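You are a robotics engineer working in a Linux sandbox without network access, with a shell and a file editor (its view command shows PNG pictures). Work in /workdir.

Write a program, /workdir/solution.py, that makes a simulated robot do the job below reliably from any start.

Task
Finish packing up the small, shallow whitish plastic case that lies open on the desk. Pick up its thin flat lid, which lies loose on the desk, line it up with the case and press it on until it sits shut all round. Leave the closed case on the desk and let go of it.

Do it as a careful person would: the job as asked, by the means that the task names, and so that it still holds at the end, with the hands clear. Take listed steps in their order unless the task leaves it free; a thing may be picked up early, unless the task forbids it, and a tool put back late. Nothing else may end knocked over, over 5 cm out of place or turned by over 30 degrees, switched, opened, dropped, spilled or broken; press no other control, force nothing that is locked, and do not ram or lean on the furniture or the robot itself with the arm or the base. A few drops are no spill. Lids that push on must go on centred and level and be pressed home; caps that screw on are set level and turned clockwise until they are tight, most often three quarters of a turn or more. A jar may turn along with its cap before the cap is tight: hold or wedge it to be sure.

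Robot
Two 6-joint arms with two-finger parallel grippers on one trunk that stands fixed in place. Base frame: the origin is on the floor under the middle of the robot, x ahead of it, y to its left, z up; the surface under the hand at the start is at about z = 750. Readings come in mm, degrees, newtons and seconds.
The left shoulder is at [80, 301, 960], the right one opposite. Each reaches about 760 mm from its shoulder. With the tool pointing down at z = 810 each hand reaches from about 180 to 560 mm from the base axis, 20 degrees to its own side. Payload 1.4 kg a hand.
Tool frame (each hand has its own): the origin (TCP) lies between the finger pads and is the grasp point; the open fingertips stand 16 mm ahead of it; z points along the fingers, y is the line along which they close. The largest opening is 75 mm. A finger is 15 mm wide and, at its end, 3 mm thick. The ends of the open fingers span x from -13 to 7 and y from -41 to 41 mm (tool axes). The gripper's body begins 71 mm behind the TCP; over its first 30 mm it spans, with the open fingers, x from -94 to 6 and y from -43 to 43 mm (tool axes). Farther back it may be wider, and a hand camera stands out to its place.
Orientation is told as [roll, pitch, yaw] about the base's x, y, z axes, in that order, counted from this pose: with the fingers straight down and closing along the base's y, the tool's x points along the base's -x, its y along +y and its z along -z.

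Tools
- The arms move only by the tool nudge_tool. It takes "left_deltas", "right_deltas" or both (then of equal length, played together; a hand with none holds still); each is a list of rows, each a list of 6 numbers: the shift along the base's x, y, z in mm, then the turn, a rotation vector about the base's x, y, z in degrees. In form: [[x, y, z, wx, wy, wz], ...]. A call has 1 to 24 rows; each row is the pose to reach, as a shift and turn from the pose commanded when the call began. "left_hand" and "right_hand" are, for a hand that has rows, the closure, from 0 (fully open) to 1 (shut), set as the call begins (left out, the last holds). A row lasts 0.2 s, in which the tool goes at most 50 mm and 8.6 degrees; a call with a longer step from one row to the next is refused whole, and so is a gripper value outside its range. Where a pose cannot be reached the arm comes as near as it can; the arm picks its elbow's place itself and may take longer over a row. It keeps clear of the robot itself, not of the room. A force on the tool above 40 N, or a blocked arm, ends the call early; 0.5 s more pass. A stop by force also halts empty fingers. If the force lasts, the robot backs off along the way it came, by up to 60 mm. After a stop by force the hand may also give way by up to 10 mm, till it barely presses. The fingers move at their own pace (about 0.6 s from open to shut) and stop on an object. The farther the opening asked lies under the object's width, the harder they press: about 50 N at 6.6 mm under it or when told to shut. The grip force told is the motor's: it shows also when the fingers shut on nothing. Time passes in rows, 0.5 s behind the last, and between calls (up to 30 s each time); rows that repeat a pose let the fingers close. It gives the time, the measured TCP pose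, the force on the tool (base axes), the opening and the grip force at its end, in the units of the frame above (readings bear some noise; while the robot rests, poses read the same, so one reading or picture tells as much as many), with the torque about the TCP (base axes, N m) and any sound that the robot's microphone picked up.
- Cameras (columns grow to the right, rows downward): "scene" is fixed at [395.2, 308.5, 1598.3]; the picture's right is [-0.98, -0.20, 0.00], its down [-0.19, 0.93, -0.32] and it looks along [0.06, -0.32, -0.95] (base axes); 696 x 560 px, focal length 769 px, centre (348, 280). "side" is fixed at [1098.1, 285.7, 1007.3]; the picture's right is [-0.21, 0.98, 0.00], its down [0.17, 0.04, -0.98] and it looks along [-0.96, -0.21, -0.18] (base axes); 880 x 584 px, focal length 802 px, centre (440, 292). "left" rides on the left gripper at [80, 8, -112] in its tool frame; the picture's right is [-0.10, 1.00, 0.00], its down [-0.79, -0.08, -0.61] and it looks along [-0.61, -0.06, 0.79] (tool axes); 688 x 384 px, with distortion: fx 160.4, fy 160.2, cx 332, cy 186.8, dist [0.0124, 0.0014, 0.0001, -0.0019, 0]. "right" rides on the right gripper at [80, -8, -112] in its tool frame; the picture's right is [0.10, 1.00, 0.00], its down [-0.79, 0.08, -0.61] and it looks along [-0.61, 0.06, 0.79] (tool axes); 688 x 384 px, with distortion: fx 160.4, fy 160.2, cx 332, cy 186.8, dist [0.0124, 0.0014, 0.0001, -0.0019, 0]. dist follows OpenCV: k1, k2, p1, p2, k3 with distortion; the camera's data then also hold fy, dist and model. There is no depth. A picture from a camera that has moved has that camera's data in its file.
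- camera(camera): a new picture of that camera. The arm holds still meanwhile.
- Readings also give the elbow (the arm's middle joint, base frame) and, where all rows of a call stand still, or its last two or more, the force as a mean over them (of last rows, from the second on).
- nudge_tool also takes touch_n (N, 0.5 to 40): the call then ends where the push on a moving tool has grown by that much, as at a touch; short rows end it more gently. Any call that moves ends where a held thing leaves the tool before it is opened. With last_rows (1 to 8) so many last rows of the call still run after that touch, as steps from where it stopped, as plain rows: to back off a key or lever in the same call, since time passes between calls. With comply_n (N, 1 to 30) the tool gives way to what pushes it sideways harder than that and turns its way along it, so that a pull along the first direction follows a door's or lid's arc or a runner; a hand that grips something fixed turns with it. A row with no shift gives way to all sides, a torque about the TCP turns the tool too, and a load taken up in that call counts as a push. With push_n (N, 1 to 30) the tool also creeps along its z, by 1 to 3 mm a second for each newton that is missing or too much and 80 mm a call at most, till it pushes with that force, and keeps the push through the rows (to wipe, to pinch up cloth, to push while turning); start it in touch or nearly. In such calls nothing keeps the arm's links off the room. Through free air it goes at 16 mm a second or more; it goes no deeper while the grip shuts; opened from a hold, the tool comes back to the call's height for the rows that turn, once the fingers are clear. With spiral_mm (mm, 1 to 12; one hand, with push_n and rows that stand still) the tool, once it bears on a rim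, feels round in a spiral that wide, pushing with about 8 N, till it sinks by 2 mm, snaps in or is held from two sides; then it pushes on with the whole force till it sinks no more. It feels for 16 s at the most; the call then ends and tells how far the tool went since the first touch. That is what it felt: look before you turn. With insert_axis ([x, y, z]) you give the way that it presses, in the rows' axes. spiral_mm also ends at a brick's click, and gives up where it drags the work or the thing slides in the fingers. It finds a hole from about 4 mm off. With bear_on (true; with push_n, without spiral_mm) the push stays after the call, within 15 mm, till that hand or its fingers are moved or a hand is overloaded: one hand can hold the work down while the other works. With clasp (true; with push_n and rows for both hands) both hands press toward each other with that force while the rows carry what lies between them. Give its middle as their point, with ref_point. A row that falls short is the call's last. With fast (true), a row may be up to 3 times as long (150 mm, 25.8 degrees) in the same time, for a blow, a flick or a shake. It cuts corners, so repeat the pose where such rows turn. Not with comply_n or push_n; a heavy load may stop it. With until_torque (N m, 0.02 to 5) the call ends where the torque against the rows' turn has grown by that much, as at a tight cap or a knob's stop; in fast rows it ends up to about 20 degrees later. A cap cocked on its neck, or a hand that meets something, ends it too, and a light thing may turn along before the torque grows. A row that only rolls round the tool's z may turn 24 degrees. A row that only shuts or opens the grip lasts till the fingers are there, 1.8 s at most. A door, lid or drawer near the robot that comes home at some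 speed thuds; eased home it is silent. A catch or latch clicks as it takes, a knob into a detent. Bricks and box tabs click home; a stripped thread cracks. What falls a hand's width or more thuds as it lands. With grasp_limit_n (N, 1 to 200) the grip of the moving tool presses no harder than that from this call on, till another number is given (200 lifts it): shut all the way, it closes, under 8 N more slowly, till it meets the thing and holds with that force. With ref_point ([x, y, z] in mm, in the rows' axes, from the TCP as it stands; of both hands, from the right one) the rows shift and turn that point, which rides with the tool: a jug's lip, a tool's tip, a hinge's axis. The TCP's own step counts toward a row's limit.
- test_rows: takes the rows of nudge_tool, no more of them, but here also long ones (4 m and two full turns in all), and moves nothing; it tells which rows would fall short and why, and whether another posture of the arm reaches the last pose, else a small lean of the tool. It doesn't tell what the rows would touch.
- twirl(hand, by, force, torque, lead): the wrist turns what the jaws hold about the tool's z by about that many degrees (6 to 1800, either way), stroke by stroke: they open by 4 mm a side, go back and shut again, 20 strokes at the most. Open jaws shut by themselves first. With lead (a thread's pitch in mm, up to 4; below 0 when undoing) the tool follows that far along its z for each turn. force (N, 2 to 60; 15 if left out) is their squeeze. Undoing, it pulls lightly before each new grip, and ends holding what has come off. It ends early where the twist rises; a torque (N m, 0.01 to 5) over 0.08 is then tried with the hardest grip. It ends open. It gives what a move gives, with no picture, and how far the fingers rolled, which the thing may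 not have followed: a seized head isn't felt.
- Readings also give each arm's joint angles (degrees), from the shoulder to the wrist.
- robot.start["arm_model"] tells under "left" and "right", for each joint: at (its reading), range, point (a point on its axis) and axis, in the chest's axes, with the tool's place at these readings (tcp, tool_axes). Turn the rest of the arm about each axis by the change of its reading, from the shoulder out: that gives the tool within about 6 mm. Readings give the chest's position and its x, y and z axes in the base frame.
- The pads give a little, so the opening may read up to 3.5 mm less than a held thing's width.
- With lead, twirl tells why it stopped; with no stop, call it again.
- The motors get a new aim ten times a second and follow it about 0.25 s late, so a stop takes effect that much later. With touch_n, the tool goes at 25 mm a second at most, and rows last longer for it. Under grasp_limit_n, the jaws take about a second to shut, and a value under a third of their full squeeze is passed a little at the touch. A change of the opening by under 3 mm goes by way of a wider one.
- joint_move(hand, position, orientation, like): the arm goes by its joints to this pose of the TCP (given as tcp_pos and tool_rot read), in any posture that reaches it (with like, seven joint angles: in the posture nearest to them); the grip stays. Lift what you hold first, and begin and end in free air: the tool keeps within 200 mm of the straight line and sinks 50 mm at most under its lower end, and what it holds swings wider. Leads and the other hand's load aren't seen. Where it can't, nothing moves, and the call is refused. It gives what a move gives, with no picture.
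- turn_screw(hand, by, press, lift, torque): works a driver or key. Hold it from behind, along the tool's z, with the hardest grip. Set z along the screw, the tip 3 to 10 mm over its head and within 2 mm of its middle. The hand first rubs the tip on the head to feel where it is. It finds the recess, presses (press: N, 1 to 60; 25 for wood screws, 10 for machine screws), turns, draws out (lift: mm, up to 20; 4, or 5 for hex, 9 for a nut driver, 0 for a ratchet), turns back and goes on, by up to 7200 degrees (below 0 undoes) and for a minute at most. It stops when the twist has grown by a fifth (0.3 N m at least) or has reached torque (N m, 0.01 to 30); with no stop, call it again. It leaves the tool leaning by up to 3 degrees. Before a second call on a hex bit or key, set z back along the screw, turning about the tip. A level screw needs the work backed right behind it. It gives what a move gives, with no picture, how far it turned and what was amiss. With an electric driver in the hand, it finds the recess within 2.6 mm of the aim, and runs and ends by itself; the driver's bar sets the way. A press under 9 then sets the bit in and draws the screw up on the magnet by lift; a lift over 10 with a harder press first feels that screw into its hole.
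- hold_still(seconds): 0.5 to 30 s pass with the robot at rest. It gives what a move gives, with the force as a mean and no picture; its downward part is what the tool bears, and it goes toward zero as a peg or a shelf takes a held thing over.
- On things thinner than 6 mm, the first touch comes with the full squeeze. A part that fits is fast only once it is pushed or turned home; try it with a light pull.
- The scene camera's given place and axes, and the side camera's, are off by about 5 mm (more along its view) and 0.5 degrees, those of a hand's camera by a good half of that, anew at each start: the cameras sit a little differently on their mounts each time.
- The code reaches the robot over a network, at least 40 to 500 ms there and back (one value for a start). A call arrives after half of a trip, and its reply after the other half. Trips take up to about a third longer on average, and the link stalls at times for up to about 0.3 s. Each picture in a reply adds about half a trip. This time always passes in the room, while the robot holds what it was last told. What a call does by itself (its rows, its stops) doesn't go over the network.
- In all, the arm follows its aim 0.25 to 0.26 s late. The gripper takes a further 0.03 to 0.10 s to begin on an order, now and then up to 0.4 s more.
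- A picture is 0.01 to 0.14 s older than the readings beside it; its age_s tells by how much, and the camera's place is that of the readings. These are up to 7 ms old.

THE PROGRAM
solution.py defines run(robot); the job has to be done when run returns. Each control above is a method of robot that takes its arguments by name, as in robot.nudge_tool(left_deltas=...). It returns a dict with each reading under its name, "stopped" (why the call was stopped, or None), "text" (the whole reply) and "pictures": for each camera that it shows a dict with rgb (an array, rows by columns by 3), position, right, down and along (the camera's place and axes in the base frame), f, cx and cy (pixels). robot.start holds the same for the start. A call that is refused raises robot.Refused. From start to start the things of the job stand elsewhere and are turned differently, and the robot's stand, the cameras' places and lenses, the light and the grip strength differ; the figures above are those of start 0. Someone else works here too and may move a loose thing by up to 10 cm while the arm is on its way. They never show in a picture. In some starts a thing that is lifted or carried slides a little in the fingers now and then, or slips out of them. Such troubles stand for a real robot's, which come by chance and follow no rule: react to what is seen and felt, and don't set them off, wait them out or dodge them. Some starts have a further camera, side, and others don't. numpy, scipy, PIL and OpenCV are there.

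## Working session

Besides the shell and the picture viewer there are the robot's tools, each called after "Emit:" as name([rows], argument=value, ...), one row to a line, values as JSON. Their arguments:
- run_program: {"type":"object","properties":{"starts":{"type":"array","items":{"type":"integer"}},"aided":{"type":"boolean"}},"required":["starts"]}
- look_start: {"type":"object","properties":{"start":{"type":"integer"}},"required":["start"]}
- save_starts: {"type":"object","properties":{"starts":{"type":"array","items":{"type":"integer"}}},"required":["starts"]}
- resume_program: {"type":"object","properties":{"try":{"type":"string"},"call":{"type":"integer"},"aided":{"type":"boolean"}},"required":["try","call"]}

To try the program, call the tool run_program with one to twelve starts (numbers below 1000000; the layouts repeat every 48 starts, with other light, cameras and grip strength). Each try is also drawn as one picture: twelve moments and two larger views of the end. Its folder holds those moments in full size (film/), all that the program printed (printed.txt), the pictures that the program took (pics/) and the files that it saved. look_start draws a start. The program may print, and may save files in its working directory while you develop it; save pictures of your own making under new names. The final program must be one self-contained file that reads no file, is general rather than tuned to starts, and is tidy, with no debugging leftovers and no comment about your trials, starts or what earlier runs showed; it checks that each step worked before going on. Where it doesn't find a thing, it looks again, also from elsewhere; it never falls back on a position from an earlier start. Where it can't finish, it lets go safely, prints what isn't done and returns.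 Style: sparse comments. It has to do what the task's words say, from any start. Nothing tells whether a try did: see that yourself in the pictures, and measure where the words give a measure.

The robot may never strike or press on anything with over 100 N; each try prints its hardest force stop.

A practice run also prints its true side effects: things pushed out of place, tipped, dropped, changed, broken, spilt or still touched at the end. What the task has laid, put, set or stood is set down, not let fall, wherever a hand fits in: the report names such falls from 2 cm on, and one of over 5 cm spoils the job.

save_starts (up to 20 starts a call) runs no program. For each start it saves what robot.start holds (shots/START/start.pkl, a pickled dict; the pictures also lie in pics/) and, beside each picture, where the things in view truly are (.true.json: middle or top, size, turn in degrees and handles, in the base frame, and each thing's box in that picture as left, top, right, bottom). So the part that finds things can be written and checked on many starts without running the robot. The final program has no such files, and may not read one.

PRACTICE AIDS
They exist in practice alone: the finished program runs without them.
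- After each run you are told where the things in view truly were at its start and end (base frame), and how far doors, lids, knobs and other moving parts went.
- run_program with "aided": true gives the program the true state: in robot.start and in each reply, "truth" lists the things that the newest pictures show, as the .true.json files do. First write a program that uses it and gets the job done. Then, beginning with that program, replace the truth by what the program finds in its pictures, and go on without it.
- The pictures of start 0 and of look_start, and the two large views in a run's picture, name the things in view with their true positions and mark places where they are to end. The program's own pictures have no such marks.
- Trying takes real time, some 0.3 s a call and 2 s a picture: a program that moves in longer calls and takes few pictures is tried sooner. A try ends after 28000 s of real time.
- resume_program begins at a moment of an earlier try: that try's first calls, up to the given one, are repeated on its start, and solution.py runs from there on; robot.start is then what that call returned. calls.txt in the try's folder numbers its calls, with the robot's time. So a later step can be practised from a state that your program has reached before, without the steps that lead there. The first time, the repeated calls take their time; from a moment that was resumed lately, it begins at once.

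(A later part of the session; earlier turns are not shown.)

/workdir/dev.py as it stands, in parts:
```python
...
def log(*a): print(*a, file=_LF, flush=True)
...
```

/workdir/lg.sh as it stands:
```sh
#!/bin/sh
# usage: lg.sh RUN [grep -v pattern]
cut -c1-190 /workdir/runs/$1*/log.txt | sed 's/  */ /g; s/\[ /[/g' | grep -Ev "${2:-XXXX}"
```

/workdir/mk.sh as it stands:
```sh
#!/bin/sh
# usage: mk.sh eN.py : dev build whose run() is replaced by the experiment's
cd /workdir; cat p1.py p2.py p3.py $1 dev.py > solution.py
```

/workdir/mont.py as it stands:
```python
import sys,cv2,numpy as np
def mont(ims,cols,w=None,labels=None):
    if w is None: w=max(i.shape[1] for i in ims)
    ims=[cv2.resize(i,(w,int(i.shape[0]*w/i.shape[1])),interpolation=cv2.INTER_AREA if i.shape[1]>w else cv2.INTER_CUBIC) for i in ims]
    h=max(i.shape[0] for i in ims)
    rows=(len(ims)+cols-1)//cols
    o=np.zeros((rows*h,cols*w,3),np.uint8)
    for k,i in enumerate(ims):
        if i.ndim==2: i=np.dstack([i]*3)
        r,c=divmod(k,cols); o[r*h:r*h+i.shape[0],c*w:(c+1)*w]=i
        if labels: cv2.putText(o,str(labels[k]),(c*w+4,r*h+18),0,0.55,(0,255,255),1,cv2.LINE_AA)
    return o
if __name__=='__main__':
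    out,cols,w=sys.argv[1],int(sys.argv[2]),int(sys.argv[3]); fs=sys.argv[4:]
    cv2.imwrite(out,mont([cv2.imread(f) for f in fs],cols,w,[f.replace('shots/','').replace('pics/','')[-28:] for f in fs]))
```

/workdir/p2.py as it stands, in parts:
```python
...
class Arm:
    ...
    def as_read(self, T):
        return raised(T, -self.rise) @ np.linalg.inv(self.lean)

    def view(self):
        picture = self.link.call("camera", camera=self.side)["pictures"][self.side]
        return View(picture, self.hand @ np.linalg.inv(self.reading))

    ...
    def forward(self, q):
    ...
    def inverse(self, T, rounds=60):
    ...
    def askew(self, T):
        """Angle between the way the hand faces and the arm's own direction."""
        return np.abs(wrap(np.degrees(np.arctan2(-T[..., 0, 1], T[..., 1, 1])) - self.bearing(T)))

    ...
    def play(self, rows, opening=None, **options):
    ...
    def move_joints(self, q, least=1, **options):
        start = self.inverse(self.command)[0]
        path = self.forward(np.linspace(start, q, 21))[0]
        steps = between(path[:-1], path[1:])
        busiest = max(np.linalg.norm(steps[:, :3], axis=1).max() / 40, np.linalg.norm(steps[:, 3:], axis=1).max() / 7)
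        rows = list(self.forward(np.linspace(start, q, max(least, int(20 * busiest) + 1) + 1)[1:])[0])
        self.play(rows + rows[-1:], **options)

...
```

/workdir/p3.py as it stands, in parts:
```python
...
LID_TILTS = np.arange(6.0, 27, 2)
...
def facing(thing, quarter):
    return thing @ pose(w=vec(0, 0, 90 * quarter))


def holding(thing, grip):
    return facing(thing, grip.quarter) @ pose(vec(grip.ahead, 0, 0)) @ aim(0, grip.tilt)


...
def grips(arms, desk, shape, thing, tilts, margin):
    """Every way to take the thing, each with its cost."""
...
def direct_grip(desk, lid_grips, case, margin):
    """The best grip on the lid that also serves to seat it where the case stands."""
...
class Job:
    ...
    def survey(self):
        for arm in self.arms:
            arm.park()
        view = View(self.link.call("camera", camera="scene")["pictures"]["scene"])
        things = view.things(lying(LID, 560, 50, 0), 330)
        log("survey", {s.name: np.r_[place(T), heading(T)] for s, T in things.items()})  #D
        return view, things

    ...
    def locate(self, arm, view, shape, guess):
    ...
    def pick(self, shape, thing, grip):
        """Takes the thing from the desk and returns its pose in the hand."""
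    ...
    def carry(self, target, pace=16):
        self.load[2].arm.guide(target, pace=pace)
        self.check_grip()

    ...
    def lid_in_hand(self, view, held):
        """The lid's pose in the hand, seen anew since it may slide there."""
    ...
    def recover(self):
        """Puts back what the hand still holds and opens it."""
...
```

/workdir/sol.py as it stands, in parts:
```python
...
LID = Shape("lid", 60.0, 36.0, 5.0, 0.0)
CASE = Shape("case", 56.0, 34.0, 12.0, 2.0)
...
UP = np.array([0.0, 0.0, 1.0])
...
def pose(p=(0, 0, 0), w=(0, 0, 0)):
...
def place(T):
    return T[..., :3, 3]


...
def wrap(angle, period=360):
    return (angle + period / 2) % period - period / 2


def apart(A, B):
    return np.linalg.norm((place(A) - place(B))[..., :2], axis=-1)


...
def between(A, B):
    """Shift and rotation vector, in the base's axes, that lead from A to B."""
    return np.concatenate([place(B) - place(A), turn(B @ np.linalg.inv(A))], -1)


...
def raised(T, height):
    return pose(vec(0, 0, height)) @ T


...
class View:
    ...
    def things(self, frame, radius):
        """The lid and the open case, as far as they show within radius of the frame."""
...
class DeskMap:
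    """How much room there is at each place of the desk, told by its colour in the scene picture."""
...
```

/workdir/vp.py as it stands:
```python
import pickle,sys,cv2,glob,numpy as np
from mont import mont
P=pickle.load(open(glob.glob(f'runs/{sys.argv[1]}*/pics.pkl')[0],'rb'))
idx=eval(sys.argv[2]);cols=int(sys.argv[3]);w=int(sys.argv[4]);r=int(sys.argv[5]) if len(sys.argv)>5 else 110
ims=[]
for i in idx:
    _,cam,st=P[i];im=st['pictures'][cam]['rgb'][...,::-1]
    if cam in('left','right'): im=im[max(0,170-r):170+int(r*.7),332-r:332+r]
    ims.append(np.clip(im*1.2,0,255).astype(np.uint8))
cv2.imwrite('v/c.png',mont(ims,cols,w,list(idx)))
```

```bash
cd /workdir && for s in 10 ; do echo "== $s"; ./lg.sh 021_start$s '\[pic|^ [lr] t| off |held q|case q|sight|REL hover \[[0-9.-]* [12][0-9]\.|REL hover \[[0-9.-]* [89]\.' | sed 's/ case \[/ [/; s/\.0,/,/g'; done;  ./lg.sh 021_start2 '\[pic|^ [lr] t| off |case q|sight' | head -24
```

```text
== 10
survey {'lid': array([541.6, -47.6, 755. , 45. ]), 'case': array([631.3, -20.7, 762. , 145. ])}
 cost case 58.8
relocate case right [3. 42. -3.] [540. -140. 762.] 158.42864720654578
 down [3.8 1.9 -9. 0.3 -0.9 -0.1] tilt 47.0
survey {'lid': array([525.1, -70.9, 755. , 50. ]), 'case': array([539.5, -132. , 762. , 160. ])}
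direct right [0. 18. -0.]
 down [-0.9 1.3 -2.3 -0. -0.1 0.1] tilt 18.0
 REL hover [2.5 3.4 13.1] [2.7 4.4 0.5] TRUE [3.1 4. 14.5] yaw 1.0 tilt 4 [517, -206, 756.0]
 REL land [2. 3. 4.5] [3.1 4.5 0.1] TRUE [3.1 4. 6.5] yaw 1.0 tilt 4 [517, -206, 756.0]
 REL slid [-4.8 2. 4.7] [3.2 5.4 -0.1] TRUE [3.1 4. 6.5] yaw 0.0 tilt 5 [511, -207, 756.0]
 REL slid [-5.4 -3.4 4.5] [4. 6.2 0. ] TRUE [2.4 2.7 6.5] yaw 0.0 tilt 6 [509, -209, 756.0]
 REL level [-5.8 -2.3 5.6] [0.4 0.4 0.4] TRUE [3.3 3. 5.5] yaw 0.0 tilt 1 [509, -209, 756.0]
SNAP False -1 -1.0 (0, np.float64(18.0), np.float64(-0.0))
 REL hover [2.6 3.8 11.3] [2.9 5.3 -0.2] TRUE [2.2 3.6 9.5] yaw 0.0 tilt 7 [509, -208, 756.0]
 REL land [1.4 1.5 8. ] [2.9 4.4 -0.1] TRUE [0. 0. 6.5] yaw -6.0 tilt 5 [509, -209, 756.0]
 REL slid [-6.8 1.3 8.2] [3.3 5.1 -0.1] TRUE [1. 0.2 6.5] yaw -5.0 tilt 5 [516, -208, 756.0]
 REL slid [-7.9 -3.9 8.8] [4. 6. -0.1] TRUE [0. 0. 6.5] yaw -6.0 tilt 6 [518, -206, 756.0]
 REL level [-8.4 -3.3 5.1] [0.7 0.6 0.2] TRUE [0. 0. 5.5] yaw -5.0 tilt 1 [519, -206, 756.0]
SNAP False 1 1.0 (0, np.float64(18.0), np.float64(-0.0))
 REL hover [4.4 7.5 15.9] [3. 4.7 -0.3] TRUE [4.4 8.4 15.5] yaw 0.0 tilt 7 [518, -206, 756.0]
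 REL hover [3.1 4.6 14.5] [2.8 4.4 -0. ] TRUE [3. 5.6 14.5] yaw 1.0 tilt 6 [518, -206, 756.0]
 REL land [2.6 3.7 7.6] [3.2 4.4 0.4] TRUE [1.6 3.8 7.5] yaw 1.0 tilt 6 [518, -206, 756.0]
 REL hover [2.5 5. 9.8] [2.9 4.5 0.2] TRUE [1.9 5.8 10.5] yaw 0.0 tilt 4 [518, -206, 756.0]
 REL land [3.9 2.9 7.6] [2.8 4.7 0.1] TRUE [2.7 4.6 9.5] yaw 0.0 tilt 4 [519, -206, 756.0]
 REL slid [-0.7 3. 6.7] [2.4 6.2 -0.2] TRUE [1.8 4.8 8.5] yaw 0.0 tilt 5 [516, -205, 756.0]
 REL slid [-1.5 0.1 6.9] [3.5 6.5 -0.5] TRUE [1.6 3.8 7.5] yaw -1.0 tilt 6 [516, -204, 758.0]
 REL level [0.1 1.9 7.9] [0.7 0.6 -0. ] TRUE [2.6 3.6 7.5] yaw 0.0 tilt 2 [516, -204, 757.0]
SNAP False -1 1.0 (0, np.float64(18.0), np.float64(-0.0))
 REL hover [1.9 3.4 11.8] [3.3 4.3 0.7] TRUE [2.5 3.5 12.5] yaw 0.0 tilt 4 [516, -204, 756.0]
 REL land [3.1 2.3 7. ] [3.2 4.7 0.2] TRUE [3.6 2.6 8.5] yaw 0.0 tilt 4 [516, -204, 756.0]
 REL slid [-3.5 2.3 6.7] [3.2 5.7 0.1] TRUE [2.6 2.5 8.5] yaw -1.0 tilt 5 [511, -205, 756.0]
 REL slid [-3.8 -3.9 6.4] [3.8 6.5 0.4] TRUE [2.8 1.5 7.5] yaw 0.0 tilt 6 [510, -208, 757.0]
 REL level [-3.6 -3.4 7.6] [0.9 0.8 -0. ] TRUE [2.8 1.5 6.5] yaw -1.0 tilt 0 [510, -208, 757.0]
SNAP False -1 -1.0 (0, np.float64(18.0), np.float64(-0.0))
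 REL hover [1.6 4. 12.8] [3.2 4.5 0. ] TRUE [0.4 4.1 12.5] yaw 0.0 tilt 6 [510, -208, 756.0]
 REL land [2.2 3.2 8.9] [3.2 4.5 0.1] TRUE [1.5 3.3 7.5] yaw 0.0 tilt 6 [510, -208, 757.0]
 REL slid [-2.2 4.8 9.6] [3.7 6.2 0.6] TRUE [1.5 3.3 8.5] yaw 1.0 tilt 8 [513, -208, 756.0]
 REL slid [-2.3 -0.4 10.5] [4.1 7.2 0.5] TRUE [0.7 2.1 7.5] yaw 0.0 tilt 9 [514, -206, 757.0]
 REL level [-2.1 -0. 6.7] [0.6 0.7 -0.2] TRUE [1.5 3.3 6.5] yaw 0.0 tilt 2 [515, -204, 757.0]
SNAP False 1 1.0 (0, np.float64(18.0), np.float64(-0.0))
SETBACK the lid did not snap in
survey {'lid': array([523.2, -75.9, 755. , 45. ]), 'case': array([513.1, -198.6, 762. , 170. ])}
direct right [0. 18. -0.]
 down [-1.8 0. -2.5 -0.1 0. 0.1] tilt 18.0
 REL hover [2.3 3. 11.5] [2.9 4.7 0. ] TRUE [2.6 2.5 12.5] yaw 1.0 tilt 4 [515, -204, 756.0]
 REL land [1.6 1.6 4.8] [3.1 4.4 -0. ] TRUE [1.8 1.3 6.5] yaw 1.0 tilt 4 [515, -204, 756.0]
 REL slid [-6. 1.1 4.8] [3.4 5.2 -0.3] TRUE [1.6 2.3 6.5] yaw 0.0 tilt 5 [509, -206, 756.0]
 REL slid [-8.5 -6.7 4.5] [3.9 5.5 -0.2] TRUE [0. 0. 6.5] yaw -1.0 tilt 5 [506, -209, 756.0]
 REL level [-9.2 -6.8 5. ] [0.7 0.8 0.3] TRUE [0. 0. 4.5] yaw 0.0 tilt 1 [506, -210, 756.0]
 !! ['heard: snap']
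SNAP True -1 -1.0 (0, np.float64(18.0), np.float64(-0.0))
survey {'lid': array([508.7, -212.1, 755. , 170. ])}
survey {'lid': array([473.7, -54.7, 755. , 45. ]), 'case': array([657.8, 141. , 762. , 72. ])}
 cost case 46.4
relocate case left [3. 36. -0.] [560. 120. 762.] 70.19097985525731
SETBACK the case is not where it was
survey {'lid': array([473.7, -54.7, 755. , 45. ]), 'case': array([657.8, 141. , 762. , 72. ])}
 cost case 46.4
relocate case left [3. 36. -0.] [560. 120. 762.] 70.19097985525731
 down [0.3 -0.7 -9.2 -0.2 0. -0. ] tilt 36.0
survey {'lid': array([473.7, -54.7, 755. , 45. ]), 'case': array([553. , 118.5, 762. , 70. ])}
direct left [3. 18. -0.]
 down [0.5 -0.7 -3.8 -0.1 -0.4 -0.1] tilt 18.0
 held q 0.63 0.67 [0.9 -3.1 -0.6 -1.7 -0.9 -0.5]
 held q 0.61 0.62 [-0.4 0.1 -0.2 0.2 -0. -0.3]
 REL hover [8.1 25.1 23.8] [2.3 4.9 -2.4] TRUE [6.6 25.2 24.5] yaw 0.0 tilt 8 case [554.0, 125.0, 756.0]
 held q 0.52 0.41 [-0. -0.4 0.3 0.8 -0.8 0.6]
SETBACK the lid does not show clearly in the fingers
survey {'lid': array([470.2, -55.4, 755. , 45. ]), 'case': array([553. , 118.5, 762. , 70. ])}
direct left [3. 18. -0.]
 down [0.5 -0.6 -3.8 -0.1 -0.1 0.2] tilt 18.0
 held q 0.8 0.78 [1.6 -2.6 -1.5 -0.5 -2. 0.5]
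 held q 0.46 0.34 [-2.1 0.9 0.9 0.6 3.8 -0.3]
SETBACK the lid does not show clearly in the fingers
survey {'lid': array([472.3, -56.1, 755. , 45. ]), 'case': array([553. , 118.5, 762. , 70. ])}
direct left [3. 20. -0.]
```

```bash
cd /workdir && ls runs/011*; cut -c1-200 runs/011*/log.txt | sed 's/  */ /g' | grep -v "^ *[lr] \|^ *t[0-9]" | tail -50 | cut -c1-170
```

```text
calls.txt
film
film.png
log.txt
pics
printed.txt
solution.py
 0 rel [ 1.76 -3.03 0.19] dz 0.24
h-2 t 51.7 p [554.4 -53.1 779.6] err [ 6.7 3.3 15.5] dq [ 0. -1.48 -0.32 -0.23 0.08 0.24] F [3.7 2.5 4.4] op 34.8 22.4 
 -2 rel [ 1.74 -2.87 0.01] dz 0.05
h-4 t 52.9 p [554.5 -53.3 779.4] err [ 7.5 3.4 17.3] dq [-0.01 -1.92 0.23 -0.77 0.11 0.25] F [3.2 2.2 4.7] op 34.8 22.6 
 -4 rel [ 1.72 -3.1 -0.21] dz -0.17
h-7 t 54.1 p [554.4 -53.3 779.3] err [ 8.4 3.9 20.2] dq [ 0.01 -2.16 0.06 -0.59 0.14 0.26] F [-3.4 0. 4.8] op 34.8 22.7 
 -7 rel [ 1.63 -3.02 -0.31] dz -0.26
[{'name': 'small plastic case', 'centre': [548.0, -61.0, 756.0], 'size': [56.0, 34.0, 12.0], 'yaw': 45.0, 'tilt': 0, 'foot_top_z': [750.0, 762.0]}, {'name': 'plastic case
F3 t 56.4 p [554.2 -53.2 779.2] err [12.8 6.7 22.1] dq [ 0.02 -1.87 -0.82 -0.88 -0.09 -0.1 ] F [4.96 2.38 5.13] op 34.8 22.8 
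 3 rel [ 1.53 -2.82 -0.4 ] dz -0.35
F6 t 58.4 p [553.5 -52.6 778.5] err [23.2 13. 35.5] dq [ 0.13 -2.96 -1.45 -1.94 -0.11 -0.04] F [-3.76 -1.59 7.37] op 34.8 22.2 
 6 rel [ 1.43 -1.88 -1.07] dz -1.05
F10 t 60.3 p [552.8 -52.5 777.4] err [37.8 20.9 52.3] dq [ 0.15 -4.44 -2.18 -3.43 -0.25 0.04] F [-3.6 -1.96 10.77] op 34.8 22.5 
 10 rel [ 0.99 -1.28 -2.16] dz -2.14
 inhand [8.29 2.67 9.91] [ 0.15 1.41 -0.55] 0.2
[{'name': 'small plastic case', 'centre': [548.0, -61.0, 756.0], 'size': [56.0, 34.0, 12.0], 'yaw': 45.0, 'tilt': 0, 'foot_top_z': [750.0, 762.0]}, {'name': 'plastic case
F15 t 62.8 p [552. -53.5 776.1] err [56.9 30.1 71.6] dq [ 0.09 -5.97 -3.83 -4.49 -0.44 -0.02] F [-2.5 -1.22 16.2 ] op 34.8 22.4 
 15 rel [-0.37 -1.38 -3.45] dz -3.4
F20 t 64.9 p [549.5 -54.8 773.6] err [75.2 39.3 87.8] dq [ 0.05 -8.11 -3.97 -6.65 -0.67 -0.03] F [ 0.27 0.15 20.42] op 34.8 22.2 
 20 rel [-3.1 -0.5 -5.94] dz -5.88
 inhand [ 8.67 2.44 10.32] [ 0.49 1.65 -0.74] 0.21
[{'name': 'small plastic case', 'centre': [548.0, -61.0, 756.0], 'size': [56.0, 34.0, 12.0], 'yaw': 45.0, 'tilt': 0, 'foot_top_z': [750.0, 762.0]}, {'name': 'plastic case
F25 t 67.2 p [548.2 -55.7 771.4] err [ 95.3 49.3 102.4] dq [-0.14 -9.97 -4.69 -8.57 -1.4 -0.18] F [ 1.37 0.87 25.08] op 34.8 22.6 
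 25 rel [-4.66 -0.08 -8.13] dz -8.05
F30 t 68.9 p [554.9 -52.2 778.9] err [123.9 63.9 124.8] dq [ -0.27 -12.63 -5.59 -11.85 -2.03 -0.15] F [-2. -2.3 4.1] op 34.8 22.1 stopped in row 6 (right hand): the arm w
 30 rel [ 2.96 -2.39 -0.7 ] dz -0.69
 inhand [8.02 2.38 9.62] [ 1.67 2.01 -0.98] 0.22
[{'name': 'small plastic case', 'centre': [549.0, -60.0, 756.0], 'size': [56.0, 34.0, 12.0], 'yaw': 45.0, 'tilt': 0, 'foot_top_z': [750.0, 762.0]}, {'name': 'plastic case
time: 68.9
left_tcp_pos: [263.0, 74.9, 979.2]
left_tool_rot: [0.2, -0.3, -0.1]
left_force: [-0.3, 0.6, -0.1]
left_ft_torque: [-0.01, 0.04, 0.02]
left_opening: 75.0
left_grip_force: 0.1
left_joint angles: [42.5, 13.5, 0.0, 89.6, 76.8, 90.3, 42.4]
left_elbow: [122.7, 245.0, 1216.6]
right_tcp_pos: [554.9, -52.2, 778.9]
right_tool_rot: [-0.4, -25.7, 43.5]
right_force: [-2.0, -2.3, 4.1]
right_ft_torque: [0.0, 0.01, 0.03]
right_opening: 34.8
right_grip_force: 22.1
right_joint angles: [25.7, 60.7, 0.0, 60.2, 34.4, 82.8, -16.1]
right_elbow: [283.2, -190.3, 1089.7]
right joints allow a turn about the tool's z of: [140.0, -100.0]
chest position: [-0.3, -0.2, 960.1]
chest axes: [[1.0, 0.0, 0.0001], [0.0, 1.0, 0.0], [-0.0001, 0.0, 1.0]]
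stops so far: 1
stopped in row 6 (right hand): the arm was blocked (hand on something outside); the commanded pose is now the measured one
```

```bash
cd /workdir && ./lg.sh 021_start2 '^ [lr] t| off |case q' | sed -n '1,34p'; python3 vp.py 021_start2 "[1,2,10,11,12,13,18,19]" 4 320
```

```text
 [pic 0 scene t5.4]
survey {'lid': array([473.7, -54.7, 755. , 45. ]), 'case': array([657.8, 141. , 762. , 72. ])}
 cost case 46.4
relocate case left [3. 36. -0.] [560. 120. 762.] 70.19097985525731
 [pic 1 left t15.1]
 sight case rough 0.49 q 0.56 [667.6 142.9 754.2] [-9.4 -5.6 73.4]
SETBACK the case is not where it was
 [pic 2 scene t22.4]
survey {'lid': array([473.7, -54.7, 755. , 45. ]), 'case': array([657.8, 141. , 762. , 72. ])}
 cost case 46.4
relocate case left [3. 36. -0.] [560. 120. 762.] 70.19097985525731
 [pic 3 left t32.2]
 sight case rough 0.69 q 0.87 [663.9 142.2 760.2] [1.4 -3.7 77.8]
 [pic 4 left t35.1]
 sight case rough 0.72 q 0.9 [663.5 139.6 762.1] [-3.1 3.1 73.7]
 [pic 5 left t37.9]
 sight case rough 0.89 q 0.99 [663.9 144.5 762.9] [0.5 -0.4 74.2]
 down [0.3 -0.7 -9.2 -0.2 0. -0. ] tilt 36.0
 [pic 6 scene t62.4]
survey {'lid': array([473.7, -54.7, 755. , 45. ]), 'case': array([553. , 118.5, 762. , 70. ])}
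direct left [3. 18. -0.]
 [pic 7 left t72.2]
 sight lid rough 1.0 q 1.0 [473.7 -54.8 759.6] [-1.6 -0.9 44.6]
 [pic 8 left t74.8]
 sight lid rough 1.0 q 1.0 [473.5 -55.1 754.9] [-0.4 -0.4 44.8]
 [pic 9 left t77.2]
 sight lid rough 1.0 q 1.0 [473.1 -56.3 753.6] [-0.3 0.8 44.4]
 down [0.5 -0.7 -3.8 -0.1 -0.4 -0.1] tilt 18.0
 [pic 10 left t87.3]
 held q 0.63 0.67 [0.9 -3.1 -0.6 -1.7 -0.9 -0.5]
 sight case rough 0.94 q 0.94 [556.5 120.5 759.7] [1.6 0.7 70.1]
 [pic 11 left t91.2]
 held q 0.61 0.62 [-0.4 0.1 -0.2 0.2 -0. -0.3]
 REL hover [8.1 25.1 23.8] [2.3 4.9 -2.4] TRUE [6.6 25.2 24.5] yaw 0.0 tilt 8 case [554.0, 125.0, 756.0]
```

View /workdir/v/c.png

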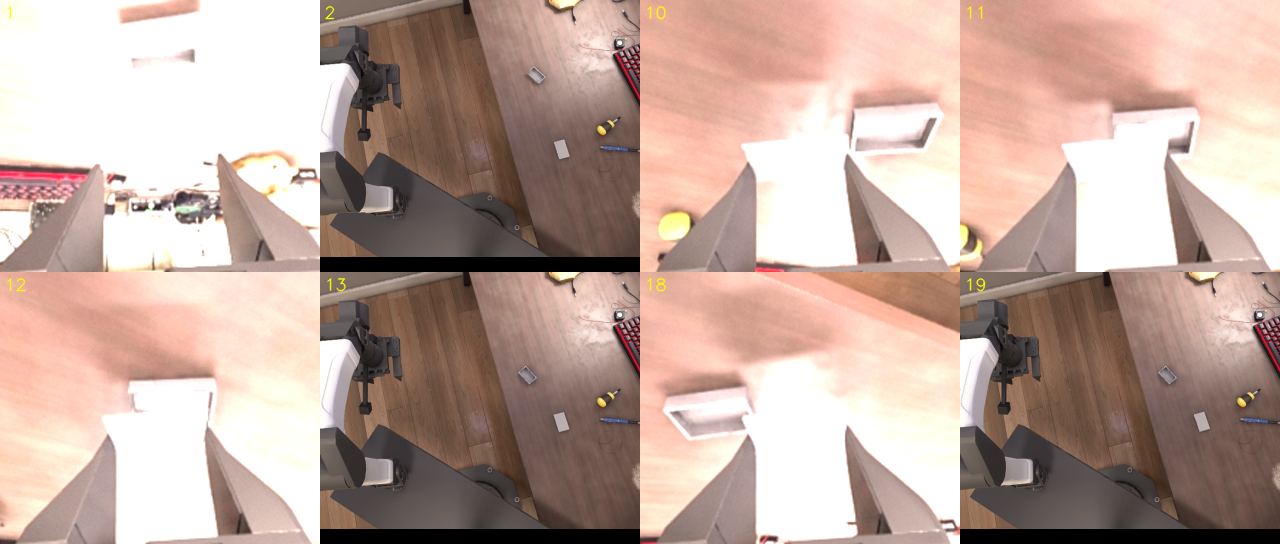

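```bash
cd /workdir && sed -i 's/im\*1.2/im*1.0/' vp.py && python3 vp.py 021_start2 "[1,3,10,12]" 4 320 && python3 -c "
import pickle
P=pickle.load(open('runs/021_start2/pics.pkl','rb'))
for i in (1,3,10,12):
    im=P[i][2]['pictures']['left']['rgb']; print(i,[tuple(map(int,im[v,332])) for v in range(70,215,12)])
"
```

```text
1 [(165, 123, 111), (253, 254, 253), (255, 255, 254), (255, 253, 253), (254, 254, 255), (255, 254, 254), (255, 255, 255), (254, 254, 254), (253, 254, 253), (255, 255, 255), (254, 254, 253), (57, 47, 48), (233, 222, 204)]
3 [(159, 120, 107), (240, 211, 206), (255, 255, 255), (211, 187, 183), (254, 254, 255), (255, 254, 254), (254, 254, 254), (255, 255, 255), (254, 254, 253), (255, 255, 255), (255, 251, 233), (46, 37, 37), (233, 221, 192)]
10 [(196, 144, 132), (197, 144, 131), (185, 140, 124), (200, 147, 135), (222, 171, 160), (218, 171, 161), (249, 208, 198), (253, 237, 230), (255, 255, 255), (255, 255, 255), (252, 252, 252), (255, 255, 255), (255, 254, 254)]
12 [(254, 197, 180), (227, 172, 160), (212, 162, 145), (207, 154, 137), (169, 124, 108), (150, 111, 100), (238, 218, 217), (252, 252, 253), (255, 255, 255), (255, 255, 255), (254, 254, 254), (254, 254, 254), (254, 253, 254)]
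```

View /workdir/v/c.png

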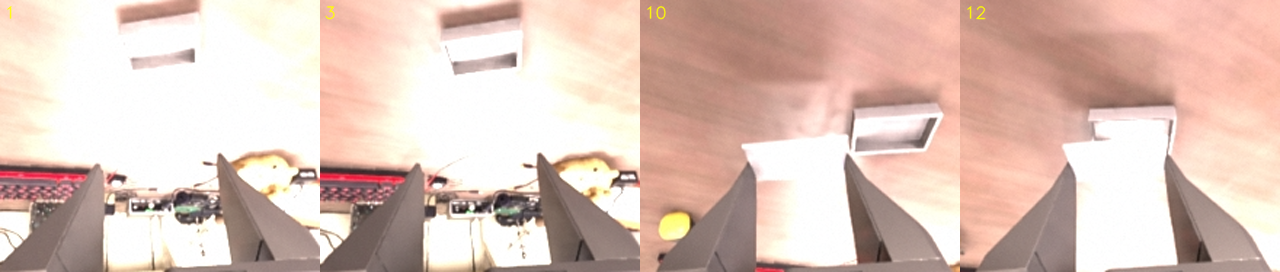

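```bash
cd /workdir && cut -c1-150 runs/010_start6/log.txt | sed 's/  */ /g' | head -40; sed -n '/^def run/,$p' runs/010_start6/solution.py | head -70
```

```text
 t 4.4 p [587.4 174. 882.7] err [0.4 1.9 4.1] dq [-0.18 -0.68 0.43 -0.19 0.1 0.07] F [ 3.4 -0.5 0.9] op 75.0 0.1 
 t 5.5 p [589.7 172.6 823.8] err [2.7 0.5 5.2] dq [-0.07 -0.36 -0.37 0.05 0.19 0.2 ] F [-4.5 0.4 0.2] op 75.0 0.1 
 {'name': 'small plastic case', 'centre': [630.0, 210.0, 756.0], 'size': [56.0, 34.0, 12.0], 'yaw': 148.0, 'tilt': 0, 'foot_top_z': [750.0, 762.0]}
[628.26 180.3 743.3 ] [-44.52 -32.35 -55.03] 0.04486849433460304
 t 9.0 p [632.4 199.6 778.3] err [ 7.5 -2.9 20.5] dq [ 0.24 -1.62 -0.5 -0.84 -0.9 0.47] F [-6.2 0. 4.5] op 74.9 0.0 
 {'name': 'small plastic case', 'centre': [683.0, 235.0, 756.0], 'size': [56.0, 34.0, 12.0], 'yaw': 157.0, 'tilt': 0, 'foot_top_z': [750.0, 763.0]}
 t 11.3 p [644. 187.2 775.4] err [16.3 10. 37. ] dq [-1.14 -2.97 -0.47 -2.03 -1.92 -0.44] F [-8.78 2.4 8.71] op 74.7 0.1 
 {'name': 'small plastic case', 'centre': [693.0, 229.0, 758.0], 'size': [56.0, 34.0, 12.0], 'yaw': 158.0, 'tilt': 5, 'foot_top_z': [750.0, 766.0]}
 t 16.4 p [638.8 180.7 759.8] err [11.1 3.5 21.4] dq [-0.4 -1.63 -0.4 -1.76 -0.77 0.26] F [-2.21 1.1 5.08] op 0.0 30.0 
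 {'name': 'small plastic case', 'centre': [692.0, 226.0, 756.0], 'size': [56.0, 34.0, 12.0], 'yaw': 158.0, 'tilt': 0, 'foot_top_z': [750.0, 762.0]}
 t 17.3 p [638.8 180.7 759.7] err [11.1 3.5 21.3] dq [-0.41 -1.52 -0.62 -1.5 -0.87 0.13] F [1.88 1.64 2.67] op 0.0 29.5 
 {'name': 'small plastic case', 'centre': [692.0, 226.0, 756.0], 'size': [56.0, 34.0, 12.0], 'yaw': 158.0, 'tilt': 0, 'foot_top_z': [750.0, 762.0]}
 t 19.6 p [624.6 201.6 760.6] err [ 0.1 -4.8 -0.2] dq [ 0.4 0.55 -0.61 -0.37 -0.82 -0.46] F [-4.8 -4.7 2.2] op 0.0 29.5 
 {'name': 'small plastic case', 'centre': [692.0, 226.0, 756.0], 'size': [56.0, 34.0, 12.0], 'yaw': 158.0, 'tilt': 0, 'foot_top_z': [750.0, 762.0]}
 t 20.6 p [619.7 191.7 762.3] err [19.6 57.8 1.5] dq [ -7.35 1.25 0. -30.42 -4.3 48.97] F [ 6. 1.5 -2.1] op 0.0 29.7 
 {'name': 'small plastic case', 'centre': [692.0, 226.0, 756.0], 'size': [56.0, 34.0, 12.0], 'yaw': 158.0, 'tilt': 0, 'foot_top_z': [750.0, 762.0]}
 t 23.3 p [618.6 182. 760.3] err [32.6 73.9 21.9] dq [ -9.27 -11.17 23.91 -57.15 -4.05 50.68] F [6.78 6.91 1.71] op 0.0 29.4 
 t 25.2 p [607. 175.7 767. ] err [21. 67.6 28.6] dq [ -9.16 -10.81 23.5 -54.48 -7.9 50.81] F [-1.71 4.79 5.56] op 52.1 0.2 
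 t 27.1 p [617.3 185.8 769.5] err [ -0. 20.5 -18.6] dq [ -3.95 4.01 -0. -29.62 -7.31 53.35] F [-6.9 -1.1 3.8] op 52.5 0.0 
 {'name': 'small plastic case', 'centre': [692.0, 226.0, 756.0], 'size': [56.0, 34.0, 12.0], 'yaw': 158.0, 'tilt': 0, 'foot_top_z': [750.0, 762.0]}
def run(robot):
    case=truth(robot.start,'small plastic case')
    a=Arm(robot,'right' if case['centre'][1]<0 else 'left');G=pose(0,25)
    def goto(h,off=0,**kw):
        R=lR@G;a.go(lp+lR@[0,0,h]-R@TIP+off,R,**kw)
    def see():
        v=a.shot();log('   ',truth(LOG[-1][-1],'small plastic case'));return v
    az=np.degrees(np.arctan2(case['centre'][1]-a.k.pt[0][1],case['centre'][0]-60))
    yaw=az+(case['yaw']-az+90)%180-90
    lp=np.r_[case['centre'][:2],762.];lR=rz(yaw)
    goto(100);goto(40,grip=0);v=see();_,lp,lR=find_case(v,lp,lR);lp,lR,e=fit_case(v,lp,lR);log(lp,rv(lR),e)
    goto(10);see();goto(-22,step=6,hold=2);see();a.go(a.cp,hold=0,grip=1,grasp_limit_n=12);see();a.go(a.cp,hold=0);see()
    goto(15,step=6);see();lp=lp+([-20,-60,0] if a.h=='right' else [-40,-70,0]);lR=rz(-35)@lR;goto(15,step=15);see();goto(-22,step=6,hold=2);a.go(a.cp,hold=3,grip=.3);goto(60,step=10);see()
    save()
```

```bash
cd /workdir
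cat > e14.py <<'E'

D = np.array([1.2,-3,2.5,-2.5,2,2])
def tr(job, case):
    job.load[2].arm.view()
    t = {x["name"]: x for x in job.link.state.get("truth", [])}
    l, c = t.get("plastic case lid"), t.get("small plastic case")
    if l and c: return f"TRUE {(case[:3,:3].T @ (np.array(l['centre']) - c['centre']) - UP * 8.5)} yaw {wrap(l['yaw'] - c['yaw'], 180)} tilt {l['tilt']} case {c['centre']} {c['yaw']}"
def run(robot):
    job = Job(robot); view, things = job.survey(); desk = DeskMap(view, things)
    lid, case = things[LID], things[CASE]
    lg = [g for g in grips(job.arms, desk, LID, lid, LID_TILTS, 15) if g[1].quarter % 2 == 0]
    grip = direct_grip(desk, lg, case, 15); log(grip[1:], grip.arm.side)
    held = job.pick(LID, lid, grip); arm = grip.arm
    case = min((case, facing(case, 2)), key=lambda T: arm.askew(holding(T, grip)))
    side = -np.sign(place(np.linalg.inv(facing(case, grip.quarter)) @ lid)[1]) or 1
    def hand_for(x, y, gap): return facing(facing(case, grip.quarter) @ pose([x, y, 5 + gap]), -grip.quarter) @ np.linalg.inv(held)
    def off(): return place(np.linalg.inv(facing(case, grip.quarter)) @ arm.hand @ held) - UP * 5
    trail = np.array([.25,-.85,.57,-.45,.37,.41])
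    for x, y in [(0,0),(0,1.5),(0,-1.5),(1.5,0),(-1.5,0),(0,2.5),(0,-2.5),(2.5,0),(-2.5,0)]:
        for _ in range(2):
            job.carry(hand_for(0, -side * 52, 22)); v = arm.view(); held = job.lid_in_hand(v, held); before = case; case = job.locate(arm, v, CASE, case)
            if apart(before, case) < 15: break
        log("---", x, y)
        goal = arm.inverse(arm.as_read(hand_for(x, y, 0)))[0]; goal[1] -= 0.8
        job.carry(hand_for(x, y, 20))
        for i in range(4):
            arm.play(arm.forward(goal - trail + D * np.array([.6,1,1,.67,.33,0,0])[:, None])[0])
            q = arm.inverse(arm.reading)[0]; trail += 0.7 * (q - goal)
            e = between(arm.forward(goal)[0], arm.reading); log("  S", e, (q - goal) * 10)
            if np.hypot(*(e[:2] - 0.4 * e[2] * case[:2, 0] * np.sign(case[0,0]))) < 0.6: break
        log("  H", off(), tr(job, facing(case, grip.quarter)))
        q = arm.inverse(arm.command)[0]
        for d in (0.5, 0.9, 1.7):
            arm.move_joints(q + [0, d, 0, 0, 0, 0], least=2); log("  T", d, off(), tr(job, facing(case, grip.quarter)), job.link.snapped)
        job.carry(raised(arm.hand, 22), pace=8)
    job.recover()
E
./mk.sh e14.py
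```

```text
(no output)
```

Emit:
run_program(starts=[11,37], aided=true)

```text
start 11: the program ran to its end; ended at 173 s after 141 calls; force stops 0; side effects: none; picture: runs/022_start11/film.png
truly, at the start (base frame, mm): small plastic case middle [547.0, -62.0, 756.0], turned 45.0 degrees; plastic case lid middle [474.0, -49.0, 752.0], turned -135.0 degrees; pen middle [573.0, -219.0, 755.0], turned -65.0 degrees; stubby screwdriver middle [629.0, -148.0, 766.0], turned -25.0 degrees
truly, at the end (base frame, mm): small plastic case middle [539.0, -67.0, 756.0], turned 43.0 degrees; plastic case lid middle [469.0, -50.0, 752.0], turned -135.0 degrees; stubby screwdriver middle [629.0, -148.0, 766.0], turned -25.0 degrees; pen middle [573.0, -219.0, 755.0], turned -65.0 degrees; menu key middle [723.0, -258.0, 775.0], slid to -0.0 (shut 0.0, open 4.0); function key middle [738.0, -239.0, 775.0], slid to -0.0 (shut 0.0, open 4.0); right control key middle [709.0, -276.0, 775.0], slid to -0.0 (shut 0.0, open 4.0); right alt key middle [752.0, -220.0, 775.0], slid to -0.0 (shut 0.0, open 4.0); space key middle [796.0, -164.0, 775.0], slid to -0.0 (shut 0.0, open 4.0); slash key middle [754.0, -249.0, 775.0], slid to -0.0 (shut 0.0, open 4.0); right shift key middle [732.0, -277.0, 776.0], slid to -0.0 (shut 0.0, open 4.0); full stop key middle [766.0, -234.0, 775.0], slid to -0.0 (shut 0.0, open 4.0); comma key middle [778.0, -219.0, 775.0], slid to -0.0 (shut 0.0, open 4.0); m key middle [789.0, -204.0, 775.0], slid to -0.0 (shut 0.0, open 4.0); n key middle [801.0, -189.0, 775.0], slid to -0.0 (shut 0.0, open 4.0); b key middle [813.0, -174.0, 775.0], slid to -0.0 (shut 0.0, open 4.0)
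truly, parts that move: kitchen scale tare button slides from 0 (shut) to 2 (open) mm: -0 at the start, -0 to -0 on the way, -0 at the end; dock power button slides from 0 (shut) to 2 (open) mm: -0 at the start, -0 to -0 on the way, -0 at the end; dock copy button slides from 0 (shut) to 2 (open) mm: -0 at the start, -0 to -0 on the way, -0 at the end; right control key slides from 0 (shut) to 4 (open) mm: -0 at the start, -0 to -0 on the way, -0 at the end; menu key slides from 0 (shut) to 4 (open) mm: -0 at the start, -0 to -0 on the way, -0 at the end; function key slides from 0 (shut) to 4 (open) mm: -0 at the start, -0 to -0 on the way, -0 at the end; right alt key slides from 0 (shut) to 4 (open) mm: -0 at the start, -0 to -0 on the way, -0 at the end; right shift key slides from 0 (shut) to 4 (open) mm: -0 at the start, -0 to -0 on the way, -0 at the end

start 37: the program ran to its end; ended at 208 s after 144 calls; force stops 0; side effects: none; picture: runs/022_start37/film.png
truly, at the start (base frame, mm): small plastic case middle [532.0, -14.0, 756.0], turned 168.0 degrees; plastic case lid middle [438.0, -85.0, 752.0], turned -135.0 degrees; pen middle [537.0, -255.0, 755.0], turned -65.0 degrees; stubby screwdriver middle [594.0, -184.0, 766.0], turned -25.0 degrees
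truly, at the end (base frame, mm): small plastic case middle [533.0, -14.0, 756.0], turned 168.0 degrees; plastic case lid middle [438.0, -87.0, 752.0], turned -136.0 degrees; stubby screwdriver middle [594.0, -184.0, 766.0], turned -25.0 degrees; pen middle [537.0, -255.0, 755.0], turned -65.0 degrees; menu key middle [688.0, -293.0, 775.0], slid to -0.0 (shut 0.0, open 4.0); function key middle [703.0, -274.0, 775.0], slid to -0.0 (shut 0.0, open 4.0); right alt key middle [717.0, -255.0, 775.0], slid to -0.0 (shut 0.0, open 4.0); right shift key middle [697.0, -312.0, 776.0], slid to -0.0 (shut 0.0, open 4.0); space key middle [761.0, -199.0, 775.0], slid to -0.0 (shut 0.0, open 4.0); slash key middle [719.0, -284.0, 775.0], slid to -0.0 (shut 0.0, open 4.0); full stop key middle [731.0, -269.0, 775.0], slid to -0.0 (shut 0.0, open 4.0); comma key middle [742.0, -254.0, 775.0], slid to -0.0 (shut 0.0, open 4.0); m key middle [754.0, -239.0, 775.0], slid to -0.0 (shut 0.0, open 4.0); n key middle [766.0, -224.0, 775.0], slid to -0.0 (shut 0.0, open 4.0); b key middle [777.0, -209.0, 775.0], slid to -0.0 (shut 0.0, open 4.0); quote key middle [728.0, -303.0, 776.0], slid to -0.0 (shut 0.0, open 4.0)
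truly, parts that move: kitchen scale tare button slides from 0 (shut) to 2 (open) mm: -0 at the start, -0 to -0 on the way, -0 at the end; dock power button slides from 0 (shut) to 2 (open) mm: -0 at the start, -0 to -0 on the way, -0 at the end; dock copy button slides from 0 (shut) to 2 (open) mm: -0 at the start, -0 to -0 on the way, -0 at the end; right control key slides from 0 (shut) to 4 (open) mm: -0 at the start, -0 to -0 on the way, -0 at the end; space key slides from 0 (shut) to 4 (open) mm: -0 at the start, -0 to -0 on the way, -0 at the end; left alt key slides from 0 (shut) to 4 (open) mm: -0 at the start, -0 to -0 on the way, -0 at the end; menu key slides from 0 (shut) to 4 (open) mm: -0 at the start, -0 to -0 on the way, -0 at the end; function key slides from 0 (shut) to 4 (open) mm: -0 at the start, -0 to -0 on the way, -0 at the end
```

```bash
cd /workdir && ./lg.sh 022_start11 '\[pic|^ [lr] t| off |held q|case q|sight' | sed 's/\.0,/,/g; s/756.0/756/; s/TRUE//; s/ False//' | head -90
```

```text
survey {'lid': array([473.7, -53.2, 755. , 45. ]), 'case': array([545.2, -63.8, 762. , 45. ])}
(0, np.float64(20.0), np.float64(-0.0)) right
 down [-0.1 1.3 -3.7 0.1 0.4 0.1] tilt 20.0
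--- 0 0
 S [0.1 -0.8 -1.2 -0.1 0.1 0.2] [-0.6 1.6 -0.6 0.2 -0.1 -2.9]
 S [-1.3 0.1 0.2 0.1 0.2 -0.1] [-0. -2.8 4.9 -1.2 -1.6 1.4]
 S [1. 1.2 2.1 -0.1 -0.3 -0.1] [1.4 -0.2 -4.1 1.8 2.4 1.1]
 S [1.2 2.1 1.4 0.3 -0.1 0.2] [0.7 2.8 -8.3 3.3 -2.3 -0.4]
 H [4.8 -0.1 8.8]  [4.2 0.1 10.5] yaw 0.0 tilt 1 case [547, -62, 756] 45.0
 T 0.5 [2.1 -0.9 4.3]  [0.7 -0.7 5.5] yaw 0.0 tilt 0 case [547, -62, 756] 45.0
 T 0.9 [0. -1. -1.2]  [-0. 0. 0.5] yaw 0.0 tilt 0 case [547, -63, 756] 45.0
 T 1.7 [-0.2 -0.8 -1.7]  [0.7 -0.7 0.5] yaw 0.0 tilt 0 case [546, -63, 756] 45.0
--- 0 1.5
 S [-1.2 -2. -1.4 -0.2 0. -0. ] [-0.8 -4.4 11.8 -6.3 1.2 -0.8]
 S [-0.2 -0.2 0.8 0.1 0.1 0.1] [-0.7 -0.2 -1.6 2.6 -1.9 -0.6]
 H [2.3 0.7 8.1]  [2.1 2.2 10.5] yaw 0.0 tilt 0 case [546, -64, 756] 44.0
 T 0.5 [0.5 0.4 4.3]  [-0.1 2.8 6.5] yaw 0.0 tilt 0 case [546, -64, 756] 44.0
 T 0.9 [-1.3 0.8 -0.5]  [-0.8 3.5 1.5] yaw 0.0 tilt 1 case [546, -64, 756] 44.0
 T 1.7 [-0.5 2.3 -2. ]  [-2.2 3.5 0.5] yaw 0.0 tilt 1 case [547, -63, 756] 44.0
--- 0 -1.5
 S [1.5 -0.4 -1.9 0.1 0.2 -0.2] [-1.5 7.1 -9.6 3.5 -0.9 1.2]
 S [-0.9 -0.1 -0.1 -0. -0. -0.1] [0.5 -3.8 7.9 -4.6 0.7 1.3]
 S [1. -0.4 -0.2 0. -0.2 0.2] [-0.7 0.1 0.7 -2.3 -0. -2.5]
 S [-0.3 -1.4 1.1 -0. 0.2 -0. ] [-1.5 -0.9 -1.1 4. -1.4 -0.9]
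 H [1.3 -3.1 8.4]  [1.5 -1.4 10.5] yaw 0.0 tilt 0 case [546, -64, 756] 44.0
 T 0.5 [-2.2 -1.7 2.5]  [-2.1 -0.8 4.5] yaw 0.0 tilt 1 case [546, -64, 756] 44.0
 T 0.9 [-2. -2.2 1.4]  [-2.1 -0.8 3.5] yaw 0.0 tilt 1 case [546, -64, 756] 44.0
 T 1.7 [-1. -1.4 -2.5]  [0. -0. 0.5] yaw 0.0 tilt 1 case [545, -65, 756] 44.0
--- 1.5 0
 S [-0.4 -0.1 -0.7 -0.2 -0.2 0.1] [1. -1.7 5.2 -4.2 2.4 -0.9]
 H [3.6 -0.5 6.5]  [2.8 1.5 8.5] yaw 0.0 tilt 1 case [540, -68, 756] 45.0
 T 0.5 [3.6 -0.5 3.9]  [3.5 2.2 5.5] yaw 0.0 tilt 1 case [540, -68, 756] 45.0
 T 0.9 [2.7 -0.2 -0.2]  [2.1 2.2 1.5] yaw -1.0 tilt 0 case [540, -68, 756] 45.0
 T 1.7 [2.7 -0. -1.6]  [1.4 1.5 0.5] yaw -1.0 tilt 0 case [540, -67, 756] 45.0
--- -1.5 0
 S [0.9 0.2 0.7 -0.2 0.1 -0. ] [0.2 4.8 -11.2 8.2 1.2 -0.2]
 S [0.1 0.7 0.6 -0. -0. -0.1] [0.9 0.6 -2.5 1.7 1.2 1.5]
 H [1.6 -0.3 7.8]  [1.4 1.5 10.5] yaw 0.0 tilt 0 case [540, -66, 756] 44.0
 T 0.5 [0.1 0.2 2.7]  [-0.8 2.1 5.5] yaw -1.0 tilt 0 case [540, -66, 756] 44.0
 T 0.9 [-1.3 0.9 -0.5]  [-1.5 2.8 2.5] yaw 0.0 tilt 1 case [540, -66, 756] 44.0
 T 1.7 [-2. 0.9 -2.9]  [-2.2 2. 0.5] yaw 0.0 tilt 1 case [540, -66, 756] 44.0
--- 0 2.5
 S [-0.6 1.1 0.1 0. 0.1 0.2] [1.1 0.3 -0.7 0.9 -0.8 -0.2]
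 S [1. -0.4 -0.6 0.1 0.1 -0. ] [-1.4 3.8 -6. 2.9 -2. -0.8]
 S [-0.2 -0.3 2.8 0.1 -0.3 -0.2] [0. -7.2 8. -4. 1.1 1.9]
 S [-1. 0.2 -2.2 -0.2 0. 0.2] [1.2 0.3 4.5 -3.9 1.1 -1.2]
 H [1.9 2.7 5. ]  [1.9 5. 7.5] yaw 0.0 tilt 0 case [540, -66, 756] 44.0
 T 0.5 [0.3 1.6 2.6]  [0.5 3.6 4.5] yaw 0.0 tilt 0 case [540, -66, 756] 44.0
 T 0.9 [-1. 2.3 -1.7]  [-1.6 4.2 0.5] yaw 0.0 tilt 0 case [540, -66, 756] 44.0
 T 1.7 [-0.7 2.7 -1.8]  [-1.5 2.8 0.5] yaw 0.0 tilt 1 case [540, -65, 756] 44.0
--- 0 -2.5
 S [-0.7 -0.1 -2.4 0.1 0.3 -0. ] [-0.6 2.9 -0.4 -0.1 -2.4 0.3]
 H [1.9 -2.8 4.9]  [0.7 -0.7 7.5] yaw 0.0 tilt 0 case [541, -65, 756] 44.0
 T 0.5 [0.5 -3.3 3. ]  [-0.7 -0.7 5.5] yaw 0.0 tilt 0 case [541, -65, 756] 44.0
 T 0.9 [-1.1 -2.3 -1. ]  [-0. -0. 1.5] yaw 1.0 tilt 1 case [540, -67, 756] 43.0
 T 1.7 [0.2 -1.5 -2.1]  [1.4 0.1 0.5] yaw 1.0 tilt 1 case [540, -67, 756] 43.0
--- 2.5 0
 S [-0.2 -0.1 0.2 -0.2 -0.1 -0.1] [1.1 -1.3 2.1 -1.1 3.3 1.3]
 H [4.8 -0.5 7.5]  [4.1 1.7 9.5] yaw 0.0 tilt 1 case [539, -67, 756] 43.0
 T 0.5 [3.6 -0.3 2.1]  [2.7 1.6 4.5] yaw 0.0 tilt 0 case [539, -67, 756] 43.0
 T 0.9 [4.8 -0.2 1.7]  [3.5 0.9 3.5] yaw 0.0 tilt 0 case [539, -67, 756] 43.0
 T 1.7 [3.1 0. -1.9]  [2. 2.2 0.5] yaw 0.0 tilt 0 case [539, -67, 756] 43.0
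--- -2.5 0
 S [0.1 1.6 -0. 0.1 -0.2 -0.2] [1.7 -0.1 0.6 -2.6 1.7 3.5]
 S [0.9 -1. 0.7 0.1 -0.1 0.3] [-1.8 -1.4 1.4 -1.3 -2.3 -4.5]
 S [-0.4 0.8 -0.2 -0.1 0.2 -0.1] [1.3 2.9 -5.5 4.8 1.2 1.7]
 S [-0. -0.1 1.9 0.2 -0.2 0. ] [-0.4 -4.9 5.6 -3.2 -1. -0.2]
 H [-0.1 -0.7 9.1]  [-0.1 1.4 10.5] yaw 0.0 tilt 1 case [539, -67, 756] 43.0
 T 0.5 [-2.2 -0.5 3.5]  [-2.9 1.2 5.5] yaw 0.0 tilt 1 case [539, -67, 756] 43.0
 T 0.9 [-3.8 -0.1 0.3]  [-4.3 1.2 2.5] yaw 0.0 tilt 0 case [539, -67, 756] 43.0
 T 1.7 [-3.4 -0.3 -1.5]  [-3.7 1.9 0.5] yaw 0.0 tilt 0 case [539, -67, 756] 43.0
```

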